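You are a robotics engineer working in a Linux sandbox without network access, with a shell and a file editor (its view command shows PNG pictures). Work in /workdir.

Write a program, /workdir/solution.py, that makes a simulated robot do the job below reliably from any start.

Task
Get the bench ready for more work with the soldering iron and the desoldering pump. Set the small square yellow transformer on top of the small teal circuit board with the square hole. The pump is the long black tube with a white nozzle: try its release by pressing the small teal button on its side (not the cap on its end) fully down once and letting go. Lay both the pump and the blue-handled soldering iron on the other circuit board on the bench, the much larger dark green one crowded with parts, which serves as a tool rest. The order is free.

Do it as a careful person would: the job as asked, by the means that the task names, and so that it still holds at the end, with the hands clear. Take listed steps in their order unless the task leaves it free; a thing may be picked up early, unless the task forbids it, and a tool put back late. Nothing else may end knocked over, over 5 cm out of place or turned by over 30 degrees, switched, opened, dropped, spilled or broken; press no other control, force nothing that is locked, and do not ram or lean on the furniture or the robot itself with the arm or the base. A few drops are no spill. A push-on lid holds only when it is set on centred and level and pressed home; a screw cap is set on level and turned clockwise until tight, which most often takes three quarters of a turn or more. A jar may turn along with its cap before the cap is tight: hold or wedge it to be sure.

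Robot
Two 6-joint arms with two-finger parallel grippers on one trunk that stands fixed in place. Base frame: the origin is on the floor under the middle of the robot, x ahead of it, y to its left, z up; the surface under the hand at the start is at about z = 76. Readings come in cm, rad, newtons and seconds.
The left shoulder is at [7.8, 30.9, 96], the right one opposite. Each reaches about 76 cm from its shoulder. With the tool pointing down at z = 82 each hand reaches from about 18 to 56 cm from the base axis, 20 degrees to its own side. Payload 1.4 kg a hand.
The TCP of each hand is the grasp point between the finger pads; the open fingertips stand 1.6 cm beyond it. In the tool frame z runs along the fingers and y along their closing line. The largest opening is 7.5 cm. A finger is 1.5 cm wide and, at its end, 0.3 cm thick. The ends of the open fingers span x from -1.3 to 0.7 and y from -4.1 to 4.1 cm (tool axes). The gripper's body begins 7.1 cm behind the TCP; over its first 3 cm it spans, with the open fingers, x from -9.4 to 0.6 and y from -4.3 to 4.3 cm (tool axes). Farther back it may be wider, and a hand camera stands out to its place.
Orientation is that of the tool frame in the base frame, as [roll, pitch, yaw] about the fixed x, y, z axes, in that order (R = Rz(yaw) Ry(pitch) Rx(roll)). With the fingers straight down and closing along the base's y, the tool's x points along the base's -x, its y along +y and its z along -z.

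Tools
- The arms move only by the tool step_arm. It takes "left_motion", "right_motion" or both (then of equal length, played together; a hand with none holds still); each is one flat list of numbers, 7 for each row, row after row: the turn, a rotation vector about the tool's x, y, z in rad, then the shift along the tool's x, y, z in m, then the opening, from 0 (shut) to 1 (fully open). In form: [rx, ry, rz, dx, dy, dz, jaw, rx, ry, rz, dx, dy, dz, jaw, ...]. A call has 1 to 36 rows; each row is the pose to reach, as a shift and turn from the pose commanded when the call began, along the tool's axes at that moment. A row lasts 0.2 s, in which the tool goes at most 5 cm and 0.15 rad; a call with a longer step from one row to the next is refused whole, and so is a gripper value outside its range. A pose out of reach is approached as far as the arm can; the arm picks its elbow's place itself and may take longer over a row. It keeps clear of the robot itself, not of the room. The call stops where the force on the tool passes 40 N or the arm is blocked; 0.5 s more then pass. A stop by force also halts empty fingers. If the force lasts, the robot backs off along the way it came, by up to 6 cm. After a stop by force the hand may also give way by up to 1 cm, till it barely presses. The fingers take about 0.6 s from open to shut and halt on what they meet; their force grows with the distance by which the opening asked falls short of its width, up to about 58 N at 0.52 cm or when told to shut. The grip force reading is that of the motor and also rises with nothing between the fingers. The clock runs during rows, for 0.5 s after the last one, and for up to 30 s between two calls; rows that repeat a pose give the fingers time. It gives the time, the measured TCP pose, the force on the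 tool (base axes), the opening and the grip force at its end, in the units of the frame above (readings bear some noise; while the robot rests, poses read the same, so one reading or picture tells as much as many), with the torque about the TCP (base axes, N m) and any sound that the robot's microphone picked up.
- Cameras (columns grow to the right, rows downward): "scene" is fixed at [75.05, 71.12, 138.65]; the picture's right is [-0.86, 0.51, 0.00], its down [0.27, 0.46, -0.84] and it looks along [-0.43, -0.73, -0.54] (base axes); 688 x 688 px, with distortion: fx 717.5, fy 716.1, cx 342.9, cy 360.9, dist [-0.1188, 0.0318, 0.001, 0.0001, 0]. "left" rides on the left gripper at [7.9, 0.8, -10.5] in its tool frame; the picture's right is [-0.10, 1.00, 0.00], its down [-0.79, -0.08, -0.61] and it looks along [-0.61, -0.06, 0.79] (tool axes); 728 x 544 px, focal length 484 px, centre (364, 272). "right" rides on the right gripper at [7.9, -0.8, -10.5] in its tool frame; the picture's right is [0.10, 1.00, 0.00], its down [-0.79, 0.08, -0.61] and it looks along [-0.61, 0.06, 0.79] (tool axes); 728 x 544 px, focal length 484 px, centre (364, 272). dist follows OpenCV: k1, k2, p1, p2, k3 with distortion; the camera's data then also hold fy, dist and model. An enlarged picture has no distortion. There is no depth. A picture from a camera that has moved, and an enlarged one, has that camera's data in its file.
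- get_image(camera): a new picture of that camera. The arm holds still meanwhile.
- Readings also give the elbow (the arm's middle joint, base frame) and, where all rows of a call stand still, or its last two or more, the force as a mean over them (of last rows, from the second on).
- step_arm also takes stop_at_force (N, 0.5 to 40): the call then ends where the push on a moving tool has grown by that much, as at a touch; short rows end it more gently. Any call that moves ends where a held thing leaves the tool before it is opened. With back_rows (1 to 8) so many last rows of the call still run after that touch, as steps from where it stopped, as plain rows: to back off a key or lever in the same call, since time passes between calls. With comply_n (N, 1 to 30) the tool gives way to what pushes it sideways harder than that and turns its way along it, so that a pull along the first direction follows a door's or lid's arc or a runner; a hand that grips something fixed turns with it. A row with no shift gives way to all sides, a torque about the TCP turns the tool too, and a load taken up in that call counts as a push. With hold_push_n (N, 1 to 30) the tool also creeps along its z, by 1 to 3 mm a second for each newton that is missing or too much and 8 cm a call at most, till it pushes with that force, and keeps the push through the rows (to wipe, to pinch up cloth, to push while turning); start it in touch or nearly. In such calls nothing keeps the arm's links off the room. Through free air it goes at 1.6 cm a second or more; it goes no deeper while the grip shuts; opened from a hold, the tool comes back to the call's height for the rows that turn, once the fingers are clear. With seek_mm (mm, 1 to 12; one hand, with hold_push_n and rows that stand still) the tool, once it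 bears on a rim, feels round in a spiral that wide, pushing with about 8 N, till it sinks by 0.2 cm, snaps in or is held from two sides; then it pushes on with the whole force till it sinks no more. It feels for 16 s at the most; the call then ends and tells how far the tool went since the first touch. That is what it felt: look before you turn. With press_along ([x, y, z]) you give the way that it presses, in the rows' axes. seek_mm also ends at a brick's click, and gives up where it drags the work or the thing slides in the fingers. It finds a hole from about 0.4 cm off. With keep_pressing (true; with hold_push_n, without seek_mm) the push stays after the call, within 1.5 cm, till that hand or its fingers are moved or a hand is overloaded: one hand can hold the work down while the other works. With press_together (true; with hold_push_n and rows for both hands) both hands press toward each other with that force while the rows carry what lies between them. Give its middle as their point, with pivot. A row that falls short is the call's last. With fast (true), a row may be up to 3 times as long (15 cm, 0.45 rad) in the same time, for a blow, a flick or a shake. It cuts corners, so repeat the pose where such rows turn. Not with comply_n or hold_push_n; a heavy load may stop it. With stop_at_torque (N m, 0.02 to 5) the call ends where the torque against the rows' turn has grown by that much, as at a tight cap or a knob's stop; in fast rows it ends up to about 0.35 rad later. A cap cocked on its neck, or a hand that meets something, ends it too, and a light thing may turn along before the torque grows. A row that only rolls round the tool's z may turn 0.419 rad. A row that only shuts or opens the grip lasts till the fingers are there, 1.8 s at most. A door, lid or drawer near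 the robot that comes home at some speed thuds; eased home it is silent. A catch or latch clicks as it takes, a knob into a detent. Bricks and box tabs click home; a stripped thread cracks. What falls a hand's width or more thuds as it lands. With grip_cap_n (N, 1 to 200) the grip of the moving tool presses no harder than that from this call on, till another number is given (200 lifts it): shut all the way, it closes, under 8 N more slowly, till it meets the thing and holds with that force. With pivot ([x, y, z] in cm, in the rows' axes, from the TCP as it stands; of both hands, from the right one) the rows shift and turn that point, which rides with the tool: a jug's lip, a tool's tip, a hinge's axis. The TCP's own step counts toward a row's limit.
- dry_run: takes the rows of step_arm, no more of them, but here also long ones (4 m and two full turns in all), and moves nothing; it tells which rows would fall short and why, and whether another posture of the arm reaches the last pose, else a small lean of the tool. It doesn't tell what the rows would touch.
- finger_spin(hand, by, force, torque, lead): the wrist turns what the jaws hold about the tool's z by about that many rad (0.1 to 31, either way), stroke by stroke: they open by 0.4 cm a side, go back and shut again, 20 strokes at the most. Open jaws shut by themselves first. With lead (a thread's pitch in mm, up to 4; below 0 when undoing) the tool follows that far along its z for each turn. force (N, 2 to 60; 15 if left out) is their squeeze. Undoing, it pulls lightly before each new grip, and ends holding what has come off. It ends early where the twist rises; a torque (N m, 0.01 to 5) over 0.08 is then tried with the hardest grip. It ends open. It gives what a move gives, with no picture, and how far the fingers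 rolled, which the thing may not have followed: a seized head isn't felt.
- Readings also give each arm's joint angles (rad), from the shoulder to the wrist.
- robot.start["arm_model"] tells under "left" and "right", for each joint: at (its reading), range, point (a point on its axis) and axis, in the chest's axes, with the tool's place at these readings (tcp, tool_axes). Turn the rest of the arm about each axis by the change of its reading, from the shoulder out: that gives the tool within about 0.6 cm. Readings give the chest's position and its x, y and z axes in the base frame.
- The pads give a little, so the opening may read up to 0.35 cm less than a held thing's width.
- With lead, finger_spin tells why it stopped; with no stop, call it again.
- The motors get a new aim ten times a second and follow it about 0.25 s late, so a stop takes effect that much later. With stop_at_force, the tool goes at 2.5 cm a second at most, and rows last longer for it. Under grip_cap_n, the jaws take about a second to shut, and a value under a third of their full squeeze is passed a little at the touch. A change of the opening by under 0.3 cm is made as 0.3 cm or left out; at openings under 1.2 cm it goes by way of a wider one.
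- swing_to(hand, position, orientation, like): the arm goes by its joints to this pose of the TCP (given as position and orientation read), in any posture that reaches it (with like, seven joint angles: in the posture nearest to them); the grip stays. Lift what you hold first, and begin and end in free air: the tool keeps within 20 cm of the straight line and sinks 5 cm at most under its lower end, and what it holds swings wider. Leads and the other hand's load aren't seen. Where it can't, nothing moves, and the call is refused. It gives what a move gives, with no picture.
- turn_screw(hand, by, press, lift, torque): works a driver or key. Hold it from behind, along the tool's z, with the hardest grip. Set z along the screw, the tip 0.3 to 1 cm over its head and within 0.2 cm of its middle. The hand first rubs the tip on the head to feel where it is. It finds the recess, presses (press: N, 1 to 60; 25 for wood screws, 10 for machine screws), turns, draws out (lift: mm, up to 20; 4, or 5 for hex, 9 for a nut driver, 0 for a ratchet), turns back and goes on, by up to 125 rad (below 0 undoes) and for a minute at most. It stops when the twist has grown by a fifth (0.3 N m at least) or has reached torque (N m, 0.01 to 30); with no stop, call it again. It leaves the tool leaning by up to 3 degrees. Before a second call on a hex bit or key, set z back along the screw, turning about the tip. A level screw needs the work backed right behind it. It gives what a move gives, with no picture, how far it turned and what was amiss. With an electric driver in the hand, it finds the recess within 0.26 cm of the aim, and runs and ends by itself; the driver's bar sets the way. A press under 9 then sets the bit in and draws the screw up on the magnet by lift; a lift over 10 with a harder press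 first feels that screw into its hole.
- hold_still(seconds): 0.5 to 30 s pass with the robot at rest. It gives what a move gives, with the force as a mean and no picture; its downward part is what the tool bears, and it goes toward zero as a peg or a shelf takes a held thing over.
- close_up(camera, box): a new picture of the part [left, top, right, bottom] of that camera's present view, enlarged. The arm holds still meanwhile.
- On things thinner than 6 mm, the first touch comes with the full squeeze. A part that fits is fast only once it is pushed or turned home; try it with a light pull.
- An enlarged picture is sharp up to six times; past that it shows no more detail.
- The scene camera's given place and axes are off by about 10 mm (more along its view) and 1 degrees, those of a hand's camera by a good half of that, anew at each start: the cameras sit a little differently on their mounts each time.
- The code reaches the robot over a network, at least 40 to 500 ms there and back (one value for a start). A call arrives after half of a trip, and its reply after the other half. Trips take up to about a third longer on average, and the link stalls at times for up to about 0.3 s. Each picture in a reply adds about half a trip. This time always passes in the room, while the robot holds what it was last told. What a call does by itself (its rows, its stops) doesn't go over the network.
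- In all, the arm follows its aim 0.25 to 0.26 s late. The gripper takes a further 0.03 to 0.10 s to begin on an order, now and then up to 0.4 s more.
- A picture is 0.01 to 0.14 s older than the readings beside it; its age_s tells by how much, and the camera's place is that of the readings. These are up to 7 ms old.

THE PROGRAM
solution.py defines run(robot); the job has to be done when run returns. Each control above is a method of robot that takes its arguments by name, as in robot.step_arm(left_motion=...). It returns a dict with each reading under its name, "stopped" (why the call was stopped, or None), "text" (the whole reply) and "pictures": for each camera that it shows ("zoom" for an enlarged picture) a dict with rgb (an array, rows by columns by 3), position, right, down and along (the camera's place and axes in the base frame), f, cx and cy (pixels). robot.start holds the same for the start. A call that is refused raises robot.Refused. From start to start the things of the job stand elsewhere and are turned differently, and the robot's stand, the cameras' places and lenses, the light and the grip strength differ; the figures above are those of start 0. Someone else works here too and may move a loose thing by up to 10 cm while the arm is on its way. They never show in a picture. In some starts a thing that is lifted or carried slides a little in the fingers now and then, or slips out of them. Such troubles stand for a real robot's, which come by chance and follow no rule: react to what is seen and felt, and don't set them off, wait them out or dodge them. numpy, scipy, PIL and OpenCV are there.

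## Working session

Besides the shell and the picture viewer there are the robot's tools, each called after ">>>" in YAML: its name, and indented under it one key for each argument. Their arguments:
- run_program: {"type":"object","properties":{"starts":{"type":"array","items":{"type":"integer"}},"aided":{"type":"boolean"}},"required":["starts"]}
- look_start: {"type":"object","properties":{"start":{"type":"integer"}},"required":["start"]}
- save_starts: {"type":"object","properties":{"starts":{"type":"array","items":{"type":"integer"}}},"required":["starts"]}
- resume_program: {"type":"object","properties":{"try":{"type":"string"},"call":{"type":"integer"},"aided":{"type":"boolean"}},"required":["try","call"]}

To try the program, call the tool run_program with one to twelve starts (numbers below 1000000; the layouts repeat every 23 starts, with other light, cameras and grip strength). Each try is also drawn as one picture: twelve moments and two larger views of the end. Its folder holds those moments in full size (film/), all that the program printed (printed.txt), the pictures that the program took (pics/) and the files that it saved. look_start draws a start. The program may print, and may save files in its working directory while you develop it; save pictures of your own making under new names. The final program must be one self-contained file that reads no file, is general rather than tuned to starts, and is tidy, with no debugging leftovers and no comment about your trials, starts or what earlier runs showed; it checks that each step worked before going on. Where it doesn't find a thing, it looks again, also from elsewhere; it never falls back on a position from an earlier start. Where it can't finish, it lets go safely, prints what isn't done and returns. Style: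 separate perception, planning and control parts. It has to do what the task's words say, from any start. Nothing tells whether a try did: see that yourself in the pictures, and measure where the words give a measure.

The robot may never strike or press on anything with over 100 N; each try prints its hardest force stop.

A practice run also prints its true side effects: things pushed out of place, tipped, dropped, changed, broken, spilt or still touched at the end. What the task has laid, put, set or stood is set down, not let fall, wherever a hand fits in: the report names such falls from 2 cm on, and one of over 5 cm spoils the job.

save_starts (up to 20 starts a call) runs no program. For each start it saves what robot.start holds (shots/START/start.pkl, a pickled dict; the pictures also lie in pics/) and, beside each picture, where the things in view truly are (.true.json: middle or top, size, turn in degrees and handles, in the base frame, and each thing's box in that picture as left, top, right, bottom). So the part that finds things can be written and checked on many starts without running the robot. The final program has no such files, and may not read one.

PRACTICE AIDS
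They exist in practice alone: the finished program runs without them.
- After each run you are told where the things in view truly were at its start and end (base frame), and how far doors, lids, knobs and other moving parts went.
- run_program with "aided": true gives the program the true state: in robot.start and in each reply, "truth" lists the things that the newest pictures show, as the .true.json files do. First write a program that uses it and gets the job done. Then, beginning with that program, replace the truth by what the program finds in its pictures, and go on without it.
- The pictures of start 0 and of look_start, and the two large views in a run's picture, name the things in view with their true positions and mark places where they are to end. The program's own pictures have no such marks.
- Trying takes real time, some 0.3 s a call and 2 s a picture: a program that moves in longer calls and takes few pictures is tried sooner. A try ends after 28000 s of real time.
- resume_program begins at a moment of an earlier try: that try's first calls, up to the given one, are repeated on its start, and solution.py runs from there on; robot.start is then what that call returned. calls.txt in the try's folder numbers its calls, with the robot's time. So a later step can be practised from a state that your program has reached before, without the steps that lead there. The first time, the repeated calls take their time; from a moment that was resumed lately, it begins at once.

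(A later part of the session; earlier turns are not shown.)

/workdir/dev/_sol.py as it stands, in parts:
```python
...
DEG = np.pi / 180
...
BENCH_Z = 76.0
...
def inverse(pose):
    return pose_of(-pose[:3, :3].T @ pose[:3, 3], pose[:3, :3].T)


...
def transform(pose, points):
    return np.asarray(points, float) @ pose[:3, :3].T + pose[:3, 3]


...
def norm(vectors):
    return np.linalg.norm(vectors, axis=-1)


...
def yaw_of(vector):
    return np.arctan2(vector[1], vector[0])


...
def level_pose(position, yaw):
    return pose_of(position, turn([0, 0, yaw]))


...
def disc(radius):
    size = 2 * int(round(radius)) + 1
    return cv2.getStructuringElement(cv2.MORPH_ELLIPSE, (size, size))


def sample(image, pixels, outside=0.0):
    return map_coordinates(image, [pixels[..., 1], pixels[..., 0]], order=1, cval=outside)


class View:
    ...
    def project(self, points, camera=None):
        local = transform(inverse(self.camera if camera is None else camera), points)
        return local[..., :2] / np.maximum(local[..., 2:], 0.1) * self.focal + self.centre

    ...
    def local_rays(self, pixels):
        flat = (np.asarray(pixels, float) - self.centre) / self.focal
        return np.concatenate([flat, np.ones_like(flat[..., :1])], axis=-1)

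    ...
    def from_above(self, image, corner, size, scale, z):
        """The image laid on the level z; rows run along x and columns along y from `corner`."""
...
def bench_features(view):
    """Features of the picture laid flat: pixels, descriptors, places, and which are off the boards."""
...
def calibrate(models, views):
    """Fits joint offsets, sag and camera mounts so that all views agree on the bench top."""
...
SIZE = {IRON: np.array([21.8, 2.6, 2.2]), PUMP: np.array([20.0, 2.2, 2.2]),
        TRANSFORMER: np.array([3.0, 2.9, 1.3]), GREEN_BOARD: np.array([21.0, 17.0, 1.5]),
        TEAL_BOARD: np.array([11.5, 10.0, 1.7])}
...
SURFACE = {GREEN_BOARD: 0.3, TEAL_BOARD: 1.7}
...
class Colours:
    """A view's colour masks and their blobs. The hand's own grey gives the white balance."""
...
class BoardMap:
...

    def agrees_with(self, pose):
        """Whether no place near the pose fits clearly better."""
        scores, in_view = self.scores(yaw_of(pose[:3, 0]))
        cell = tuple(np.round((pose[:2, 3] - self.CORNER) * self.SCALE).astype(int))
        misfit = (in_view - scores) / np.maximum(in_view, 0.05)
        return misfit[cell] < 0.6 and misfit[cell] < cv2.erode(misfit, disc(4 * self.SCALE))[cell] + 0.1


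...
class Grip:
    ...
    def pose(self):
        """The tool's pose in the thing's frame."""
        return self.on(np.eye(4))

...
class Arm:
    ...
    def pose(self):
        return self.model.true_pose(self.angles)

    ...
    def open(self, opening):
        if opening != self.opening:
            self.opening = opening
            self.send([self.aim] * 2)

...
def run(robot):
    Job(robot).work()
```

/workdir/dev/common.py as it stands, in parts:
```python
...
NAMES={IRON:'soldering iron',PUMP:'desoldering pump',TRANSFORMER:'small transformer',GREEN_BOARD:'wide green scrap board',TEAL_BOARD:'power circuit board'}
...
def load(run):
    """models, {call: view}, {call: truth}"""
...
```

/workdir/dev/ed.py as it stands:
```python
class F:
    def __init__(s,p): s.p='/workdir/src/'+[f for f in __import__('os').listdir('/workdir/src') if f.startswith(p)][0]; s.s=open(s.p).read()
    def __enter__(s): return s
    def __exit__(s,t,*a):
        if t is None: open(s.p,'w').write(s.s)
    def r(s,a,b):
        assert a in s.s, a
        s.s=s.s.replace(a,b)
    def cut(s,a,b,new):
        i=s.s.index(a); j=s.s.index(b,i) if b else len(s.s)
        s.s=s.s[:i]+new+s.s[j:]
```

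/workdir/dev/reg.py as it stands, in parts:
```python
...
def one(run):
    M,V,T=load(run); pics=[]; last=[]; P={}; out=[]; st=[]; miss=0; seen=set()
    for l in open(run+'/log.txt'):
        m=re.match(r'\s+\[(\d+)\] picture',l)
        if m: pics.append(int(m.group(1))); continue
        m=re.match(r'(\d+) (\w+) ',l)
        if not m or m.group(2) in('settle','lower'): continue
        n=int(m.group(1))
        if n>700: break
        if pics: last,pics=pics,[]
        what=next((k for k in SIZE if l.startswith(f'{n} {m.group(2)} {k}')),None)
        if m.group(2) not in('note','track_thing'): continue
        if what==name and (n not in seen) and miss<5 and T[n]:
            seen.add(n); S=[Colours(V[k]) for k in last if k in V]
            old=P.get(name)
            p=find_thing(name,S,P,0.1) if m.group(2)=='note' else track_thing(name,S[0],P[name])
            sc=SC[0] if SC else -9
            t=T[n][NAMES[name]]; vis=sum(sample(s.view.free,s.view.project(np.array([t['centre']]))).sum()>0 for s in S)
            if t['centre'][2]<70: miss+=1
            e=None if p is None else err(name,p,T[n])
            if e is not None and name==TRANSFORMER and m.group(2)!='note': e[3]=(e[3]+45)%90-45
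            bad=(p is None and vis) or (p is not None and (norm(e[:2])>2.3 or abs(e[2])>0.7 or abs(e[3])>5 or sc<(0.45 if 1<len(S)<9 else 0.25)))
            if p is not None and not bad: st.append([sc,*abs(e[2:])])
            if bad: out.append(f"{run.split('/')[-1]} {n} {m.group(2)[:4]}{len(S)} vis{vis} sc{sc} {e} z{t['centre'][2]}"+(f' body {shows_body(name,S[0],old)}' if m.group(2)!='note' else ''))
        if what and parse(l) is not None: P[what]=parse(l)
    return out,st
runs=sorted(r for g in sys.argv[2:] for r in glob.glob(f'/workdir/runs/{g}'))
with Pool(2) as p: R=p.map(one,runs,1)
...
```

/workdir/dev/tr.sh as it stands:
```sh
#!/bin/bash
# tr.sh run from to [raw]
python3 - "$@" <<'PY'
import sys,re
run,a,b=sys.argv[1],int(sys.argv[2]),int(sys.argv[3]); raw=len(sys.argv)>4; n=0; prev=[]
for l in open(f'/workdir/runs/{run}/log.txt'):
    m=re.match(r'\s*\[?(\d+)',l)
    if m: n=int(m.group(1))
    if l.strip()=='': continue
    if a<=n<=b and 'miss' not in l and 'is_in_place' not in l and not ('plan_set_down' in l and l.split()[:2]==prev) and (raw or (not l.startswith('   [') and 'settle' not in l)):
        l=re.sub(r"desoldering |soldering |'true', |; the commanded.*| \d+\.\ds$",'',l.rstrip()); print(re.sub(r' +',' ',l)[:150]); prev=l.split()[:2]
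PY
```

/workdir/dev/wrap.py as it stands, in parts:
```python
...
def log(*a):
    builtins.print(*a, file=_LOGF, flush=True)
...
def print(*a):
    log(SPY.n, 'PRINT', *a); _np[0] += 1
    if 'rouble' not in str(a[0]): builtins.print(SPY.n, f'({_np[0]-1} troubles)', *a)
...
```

View /workdir/dev/m.jpg

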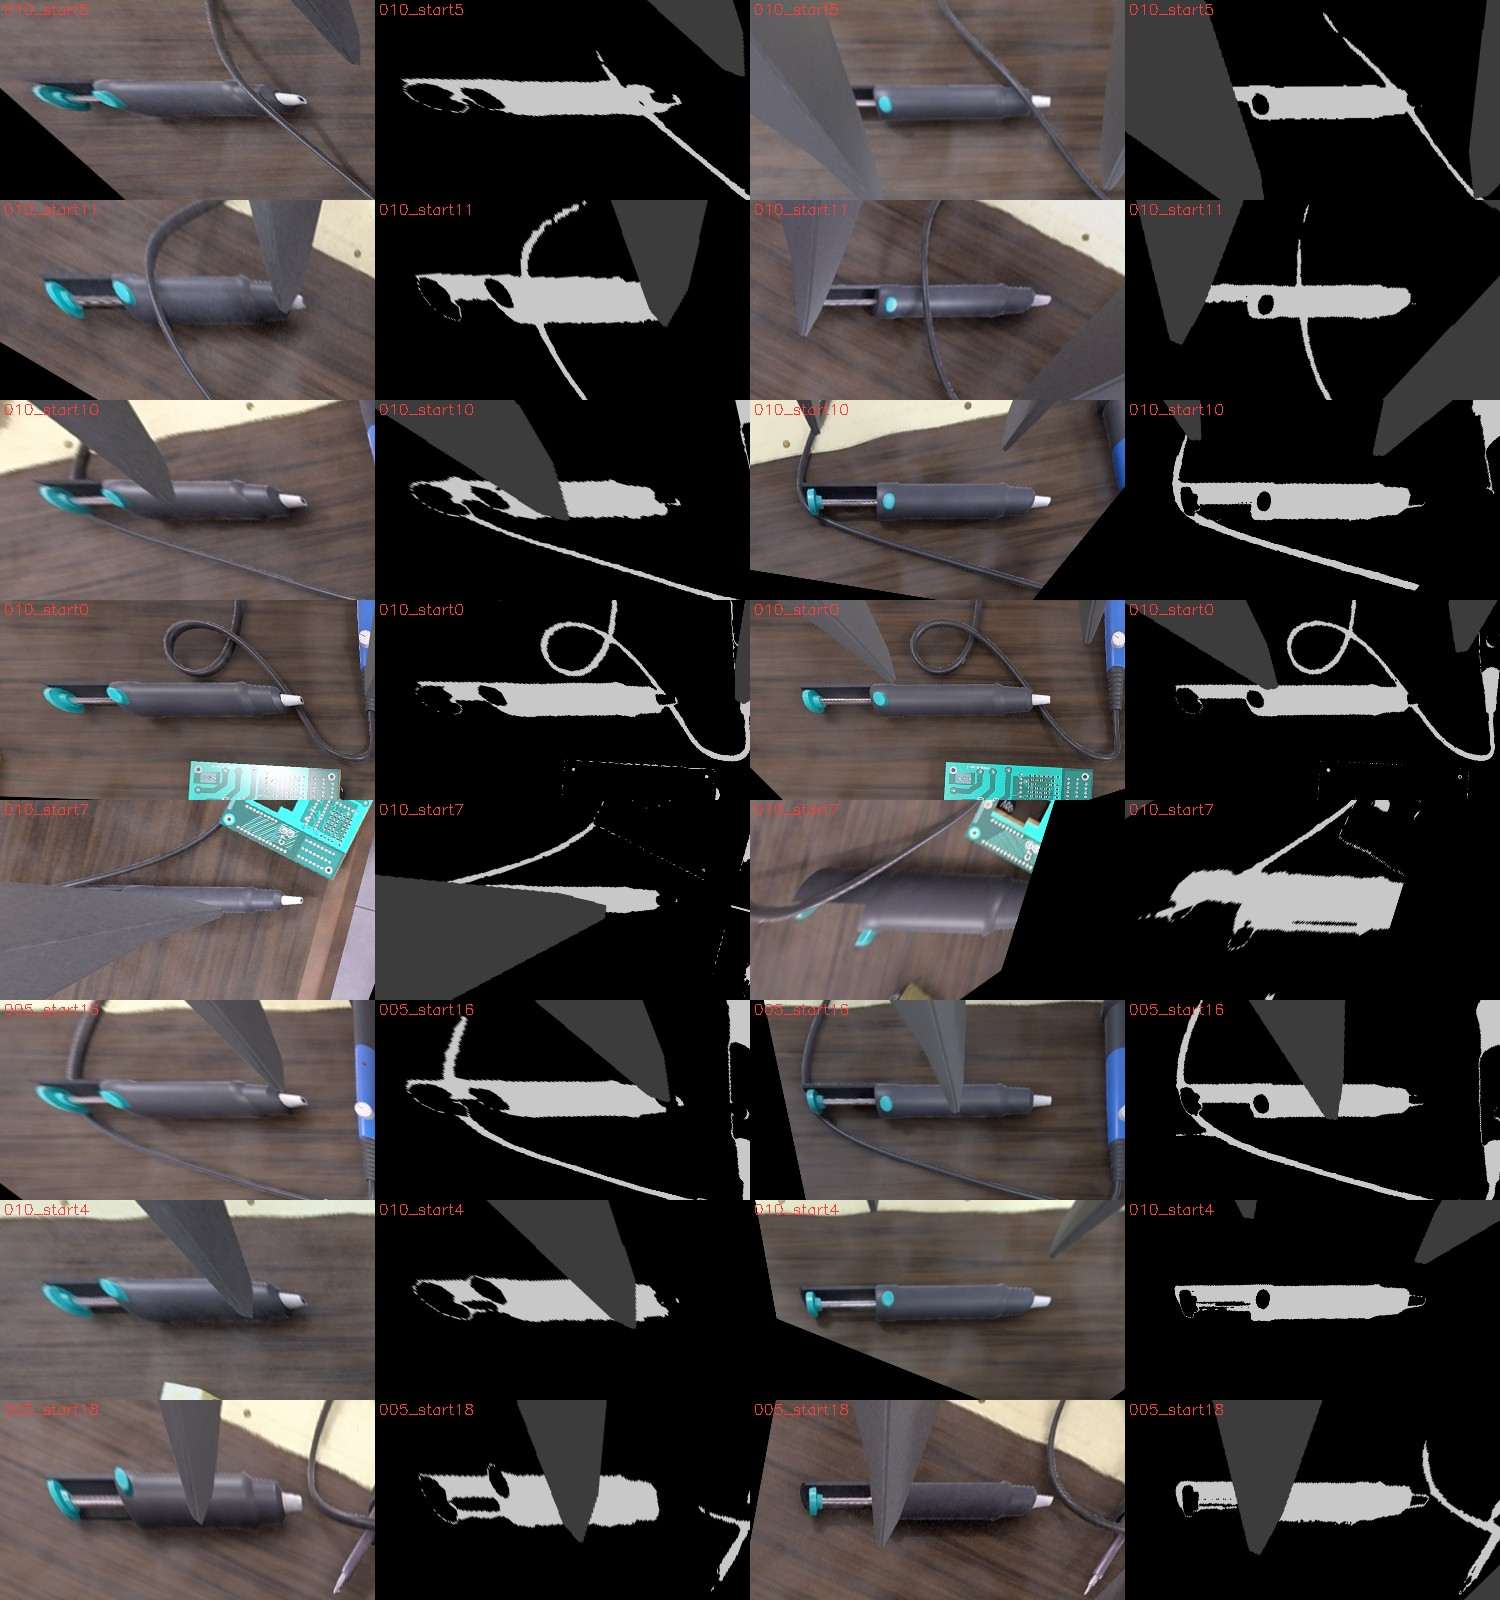

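```bash
cd /workdir/dev && awk '/\[137\]/,/\[143\]/' ../runs/010_start1/log.txt | cut -c1-130; ./tr.sh 010_start7 100 135 raw | cut -c1-150
```

```text
   [137] t265 r rows5 jaw5.0  [49.09 -4.39 84.6 ] F [-6.8 -1.7  0.6] w 5.0 0.1   
   [ miss [-0.18  0.04  0.15] lead [ 0.12  1.1  -1.11  0.54  0.47 -0.22]
137 settle  0.24  [3.45]  0.0s
   [138] t267 r rows8 jaw5.0  [49.24 -2.27 81.69] F [-7.  -2.8  1.6] w 5.0 0.1   
   [ miss [-0.08  0.08  0.11] lead [ 0.12  0.76 -0.54 -0.27  0.42  0.29]
   [139] t268 r rows2 jaw5.0  [49.38 -2.43 81.68] F [-3.   0.2  1. ] w 5.0 0.0   
   [140] t269 r rows2 jaw5.0  [49.39 -2.24 81.61] F [-3.4 -1.8  1.6] w 5.0 0.0   
   [141] t270 r rows2 jaw5.0  [49.32 -2.46 81.45] F [-6.3 -1.8  1.2] w 5.0 0.0   
   [142] t271 r rows2 jaw5.0  [49.09 -2.36 81.17] F [-3.9 -0.3 -0.4] w 5.0 0.1   
142 settle  0.52  [3.45]  0.0s
142 PRINT Trouble: the second hand does not get to the pump
   [143] t273 r rows2 jaw5.9  [49.12 -2.36 81.13] F [ 7.   0.9 -0.4] w 5.91 0.1   
 [100] picture left
 [101] t218 l rows10 jaw7.5 [38.31 20.86 91.53] F [ 2.4 -0.2 0.2] w 7.51 0.1
 [102] picture left
 [103] t221 l rows10 jaw7.5 [39.11 15.84 91.41] F [ 7.5 -2.9 0.6] w 7.51 0.0
 [104] picture left
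104 note pump True (44.72,15.03,77.15|y-167 e0 r-117) [0.87] ([44.7, 16.2, 77.1], -165.0)
 [105] t225 l rows15 jaw7.5 [40.69 21.24 92.41] F [ 5.3 -2.1 0.8] w 7.51 0.2
 [106] picture left
 [107] t228 l rows10 jaw7.5 [38.29 16.15 92.43] F [ 2.6 -0.4 1.2] w 7.51 0.1
 [108] picture left
 [109] t232 l rows10 jaw7.5 [40.59 11.42 92.37] F [-3.7 0.9 -1.4] w 7.51 0.0
 [110] picture left
110 note pump True (44.71,15.04,77.16|y-167 e1 r-117) [0.93] ([44.7, 16.2, 77.1], -165.0)
110 plan_grasp pump [right G(4.8,180,25,-5)] 
 [111] t239 l rows12 jaw7.5 [25.61 34.31 96.16] F [3.1 1.1 0.7] w 7.51 0.0
 [112] t243 r rows19 jaw7.5 [36.55 15.19 87.71] F [ -6.9 -14.3 -1.7] w 7.49 0.0
 [113] t245 r rows5 jaw7.5 [37.17 15.47 84.8 ] F [-1.1 1.3 1.6] w 7.49 0.2
 [114] picture right
114 track_thing pump (45.02,15.09,77.16|y-167 e1 r-121) [0.95] ([44.7, 16.2, 77.1], -165.0)
 [115] t248 r rows2 jaw4.2 [37.2 15.44 84.79] F [-0.2 1.2 1.4] w 4.18 0.0
 [116] t250 r rows10 jaw4.2 [38.74 15.94 79.76] F [-1.5 -1.7 2.2] w 4.19 0.1
 [117] t252 r rows2 jaw4.2 [38.87 16.11 79.66] F [-5.3 -6.5 6.3] w 4.19 0.5
 [118] t253 r rows2 jaw4.2 [38.87 15.97 79.64] F [-6.3 -6.9 5. ] w 4.18 0.1
 [119] t254 r rows2 jaw4.2 [39.03 15.98 79.59] F [-1.5 1.6 8.1] w 4.18 0.2
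 [120] t255 r rows2 jaw4.2 [39.03 16.44 79.43] F [-3.8 -4.6 7.3] w 4.18 0.0
120 settle 0.89 [0.95] 
 [121] picture right
121 track_thing pump (44.91,15.09,77.16|y-172 e1 r-16) [0.95] ([44.9, 16.2, 77.2], -170.0)
 [122] t257 r rows2 jaw2.9 [39.06 16.47 78.64] F [-4.2 -7.5 0. ] w 3.53 0.5 stopped in row 1 (right hand): the force on the tool passed its limit at 4
 [123] swing_to 257.7 None
123 PRINT Trouble: the right arm stopped: stopped in row 1 (right hand): the force on the tool passed its limit at 40 N (the readings are from after t
 [124] t259 r rows2 jaw4.4 [39.08 16.39 78.72] F [2.2 5.5 0.8] w 4.41 0.0
 [125] t261 r rows5 jaw4.4 [38.41 16.17 79.18] F [ 5.2 6.1 -2. ] w 4.43 0.0
 [126] t262 r rows2 jaw6.0 [38.28 16.03 79.14] F [ 0.6 0.5 -2.5] w 6.01 0.0
 [127] t264 r rows5 jaw6.0 [36.6 15.62 81.75] F [ 4.2 7.7 -0.8] w 6.01 0.1
 [128] t269 r rows20 jaw6.0 [ 26.68 -33.77 95.93] F [-2. 1.4 -0.7] w 6.01 0.0
 [129] t270 r rows2 jaw7.5 [ 26.69 -33.77 95.94] F [-0.9 0.4 -0.1] w 7.51 0.0
 [130] t273 r rows9 jaw7.5 [ 39.86 -21.23 91.53] F [-5.8 -1.8 -0.7] w 7.51 0.1
 [131] picture right
 [132] t276 r rows10 jaw7.5 [ 38.18 -26.35 91.53] F [4.6 0.7 0.6] w 7.51 0.1
 [133] picture right
 [134] t279 r rows10 jaw7.5 [ 40.81 -30.77 91.53] F [4.1 0.9 1.5] w 7.51 0.0
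 [135] picture right
135 note green board True (43.60,-26.60,76.75|y10 e0 r0) [0.86] ([44.4, -25.6, 76.8], -170.0)
```

```bash
cd /workdir/dev && export OMP_NUM_THREADS=1 OPENBLAS_NUM_THREADS=1
cat > /tmp/e.py <<'E'
from ed import F
with F('20') as f:
    f.cut('def bench_features(','def calibrate(','''def flat_features(view, middle, span, z):
    """The places and descriptors of features in a square of the picture laid on the level z."""
    scale, corner = 14, middle - span / 2

    def flat(image):
        return view.from_above(image, corner, (span, span), scale, z)

    grey = cv2.createCLAHE(3, (6, 6)).apply(cv2.cvtColor(view.rgb, cv2.COLOR_RGB2GRAY))
    mask = cv2.erode(flat(view.free), disc(7))
    keys, descriptors = cv2.SIFT_create(1500, contrastThreshold=0.02).detectAndCompute(flat(grey), mask)
    places = [[corner[0] + key.pt[1] / scale, corner[1] + key.pt[0] / scale, z] for key in keys]
    return np.reshape(places, (-1, 3)), descriptors


def pair_features(first, second, reach):
    """Pairs of places, at most `reach` apart, whose features look alike."""
    (places_a, marks_a), (places_b, marks_b) = first, second
    matches = cv2.BFMatcher().knnMatch(marks_a, marks_b, k=2) if min(len(places_a), len(places_b)) > 2 else []
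    pairs = np.reshape([(places_a[best.queryIdx], places_b[best.trainIdx]) for best, rival in matches
                        if best.distance < 0.78 * rival.distance], (-1, 2, 3))
    return pairs[norm(pairs[:, 0] - pairs[:, 1]) < reach]


def near_boards(view):
    smooth = cv2.GaussianBlur(view.rgb.astype(np.float32), (0, 0), 3)
    return cv2.dilate((smooth[..., 1] > 1.15 * smooth[..., 0]).astype(np.uint8), disc(25))


def match_views(views):
    """For features seen twice: both views' numbers, both rays, and whether it lies on the bare bench."""
    features = [flat_features(view, view.eye + 20 * view.camera[:3, 2], 60, BENCH_Z) for view in views]
    boards, found = [near_boards(view) for view in views], []
    for i, j in itertools.combinations(range(len(views)), 2):
        pairs = pair_features(features[i], features[j], 12)
        if len(pairs) < 12:
            continue
        pairs = pairs[np.flatnonzero(cv2.findHomography(pairs[:, 0, :2], pairs[:, 1, :2], cv2.RANSAC, 0.8)[1])]
        if len(pairs) < 10:
            continue
        first, second = views[i].project(pairs[:, 0]), views[j].project(pairs[:, 1])
        bare = sample(boards[i], first) == 0
        for group in (np.flatnonzero(bare), np.flatnonzero(~bare)):
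            found += [(i, j, views[i].local_rays(first[k]), views[j].local_rays(second[k]), bare[k])
                      for k in group[::len(group) // 30 + 1]]
    return [np.array(column) for column in zip(*found)]


''')
with F('30') as f:
    f.cut('''
    def agrees_with''',None,'''

def track_board(name, earlier, sight, pose):
    """The board's pose in one view, by how its pattern has shifted since the earlier views, or None."""
    z = BENCH_Z + SURFACE[name]
    now = flat_features(sight.view, pose[:3, 3], 44, z)
    pairs = np.vstack([pair_features(flat_features(old.view, pose[:3, 3], 28, z), now, 16) for old in earlier])
    pairs = pairs[(abs(transform(inverse(pose), pairs[:, 0])[:, :2]) < SIZE[name][:2] / 2).all(axis=1)]
    if len(pairs) < 10:
        return None
    motion, agreeing = cv2.estimateAffinePartial2D(*pairs[..., :2].transpose(1, 0, 2).copy(), ransacReprojThreshold=0.5)
    if agreeing.sum() < 10 or abs(norm(motion[:, 0]) - 1) > 0.15:
        return None
    return level_pose([*motion @ pose[[0, 1, 3], 3], pose[2, 3]], yaw_of(motion[:, :2] @ pose[:2, 0]))


''')
E
PYTHONPATH=. python /tmp/e.py
cat > regb.py <<'E'
from common import *
import re
from multiprocessing import Pool
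_e=cv2.estimateAffinePartial2D; N=[0]
def e(*a,**k):
    r=_e(*a,**k); N[0]=r[1].sum(); return r
cv2.estimateAffinePartial2D=e
def one(run):
    M,V,T=load(run); pics=[]; out=[]; B=None
    for l in open(run+'/log.txt'):
        m=re.match(r'\s+\[(\d+)\] picture',l)
        if m: pics.append(int(m.group(1))); continue
        m=re.match(r'(\d+) note (\w+ board) True \(([-\d.]+),([-\d.]+),([-\d.]+)\|y(-?\d+)',l)
        if m: v=list(map(float,m.groups()[2:])); B=(m.group(2),pics[-3:],level_pose(v[:3],v[3]*DEG),int(m.group(1)))
        if 'agrees_with' in l and pics[-1]<700:
            n=pics[-1]; N[0]=0; p=track_board(B[0],[Colours(V[k]) for k in B[1]],Colours(V[n]),B[2])
            d=np.subtract(T[n][NAMES[B[0]]]['centre'],T[B[3]][NAMES[B[0]]]['centre'])[:2]
            out.append(f'{n}{B[0][0]} n{N[0]} '+('None' if p is None else f'{norm(p[:2,3]-B[2][:2,3]-d):.1f}')+(f' moved{norm(d):.0f}' if norm(d)>.5 else '')+';')
    return run.split('/')[-1]+' '+' '.join(out)
runs=sorted(r for g in sys.argv[1:] for r in glob.glob(f'/workdir/runs/{g}'))
with Pool(2) as p: print(*p.map(one,runs,1),sep='\n')
E
python regb.py '009*' '010*'
```

```text
009_start2 67g n42 0.1; 421t n59 0.1; 488g n79 0.0;
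009_start3 64g n48 0.3; 136g n155 0.1; 192t n186 0.2;
009_start9 64g n172 0.1; 142g n79 0.1; 192t n133 0.1;
010_start0 65g n17 0.4; 128g n45 0.4; 407t n109 0.0;
010_start1 67g n34 0.3; 230g n49 0.3; 294t n98 0.2; 302t n56 0.1; 310t n55 0.1;
010_start10 67g n55 0.3; 209t n152 0.1; 217t n62 0.2; 225t n79 0.1;
010_start11 230g n164 0.1 moved5; 238g n77 0.9; 292t n151 0.1; 351g n18 0.1;
010_start12 66g n45 0.1; 151g n120 0.1; 202t n228 0.1;
010_start4 63g n47 0.2; 221g n101 0.1; 270t n198 0.2;
010_start5 67g n24 0.2; 151g n17 0.3; 225t n74 0.2;
010_start6 66g n161 0.1; 152g n105 0.2; 204t n101 0.1; 212t n28 0.1; 220t n24 0.1;
010_start7 68g n59 0.2; 249g n170 0.0; 430t n145 0.0; 438t n34 0.1;
010_start8 126g n59 0.3; 204g n122 0.2; 259t n135 0.1;
```

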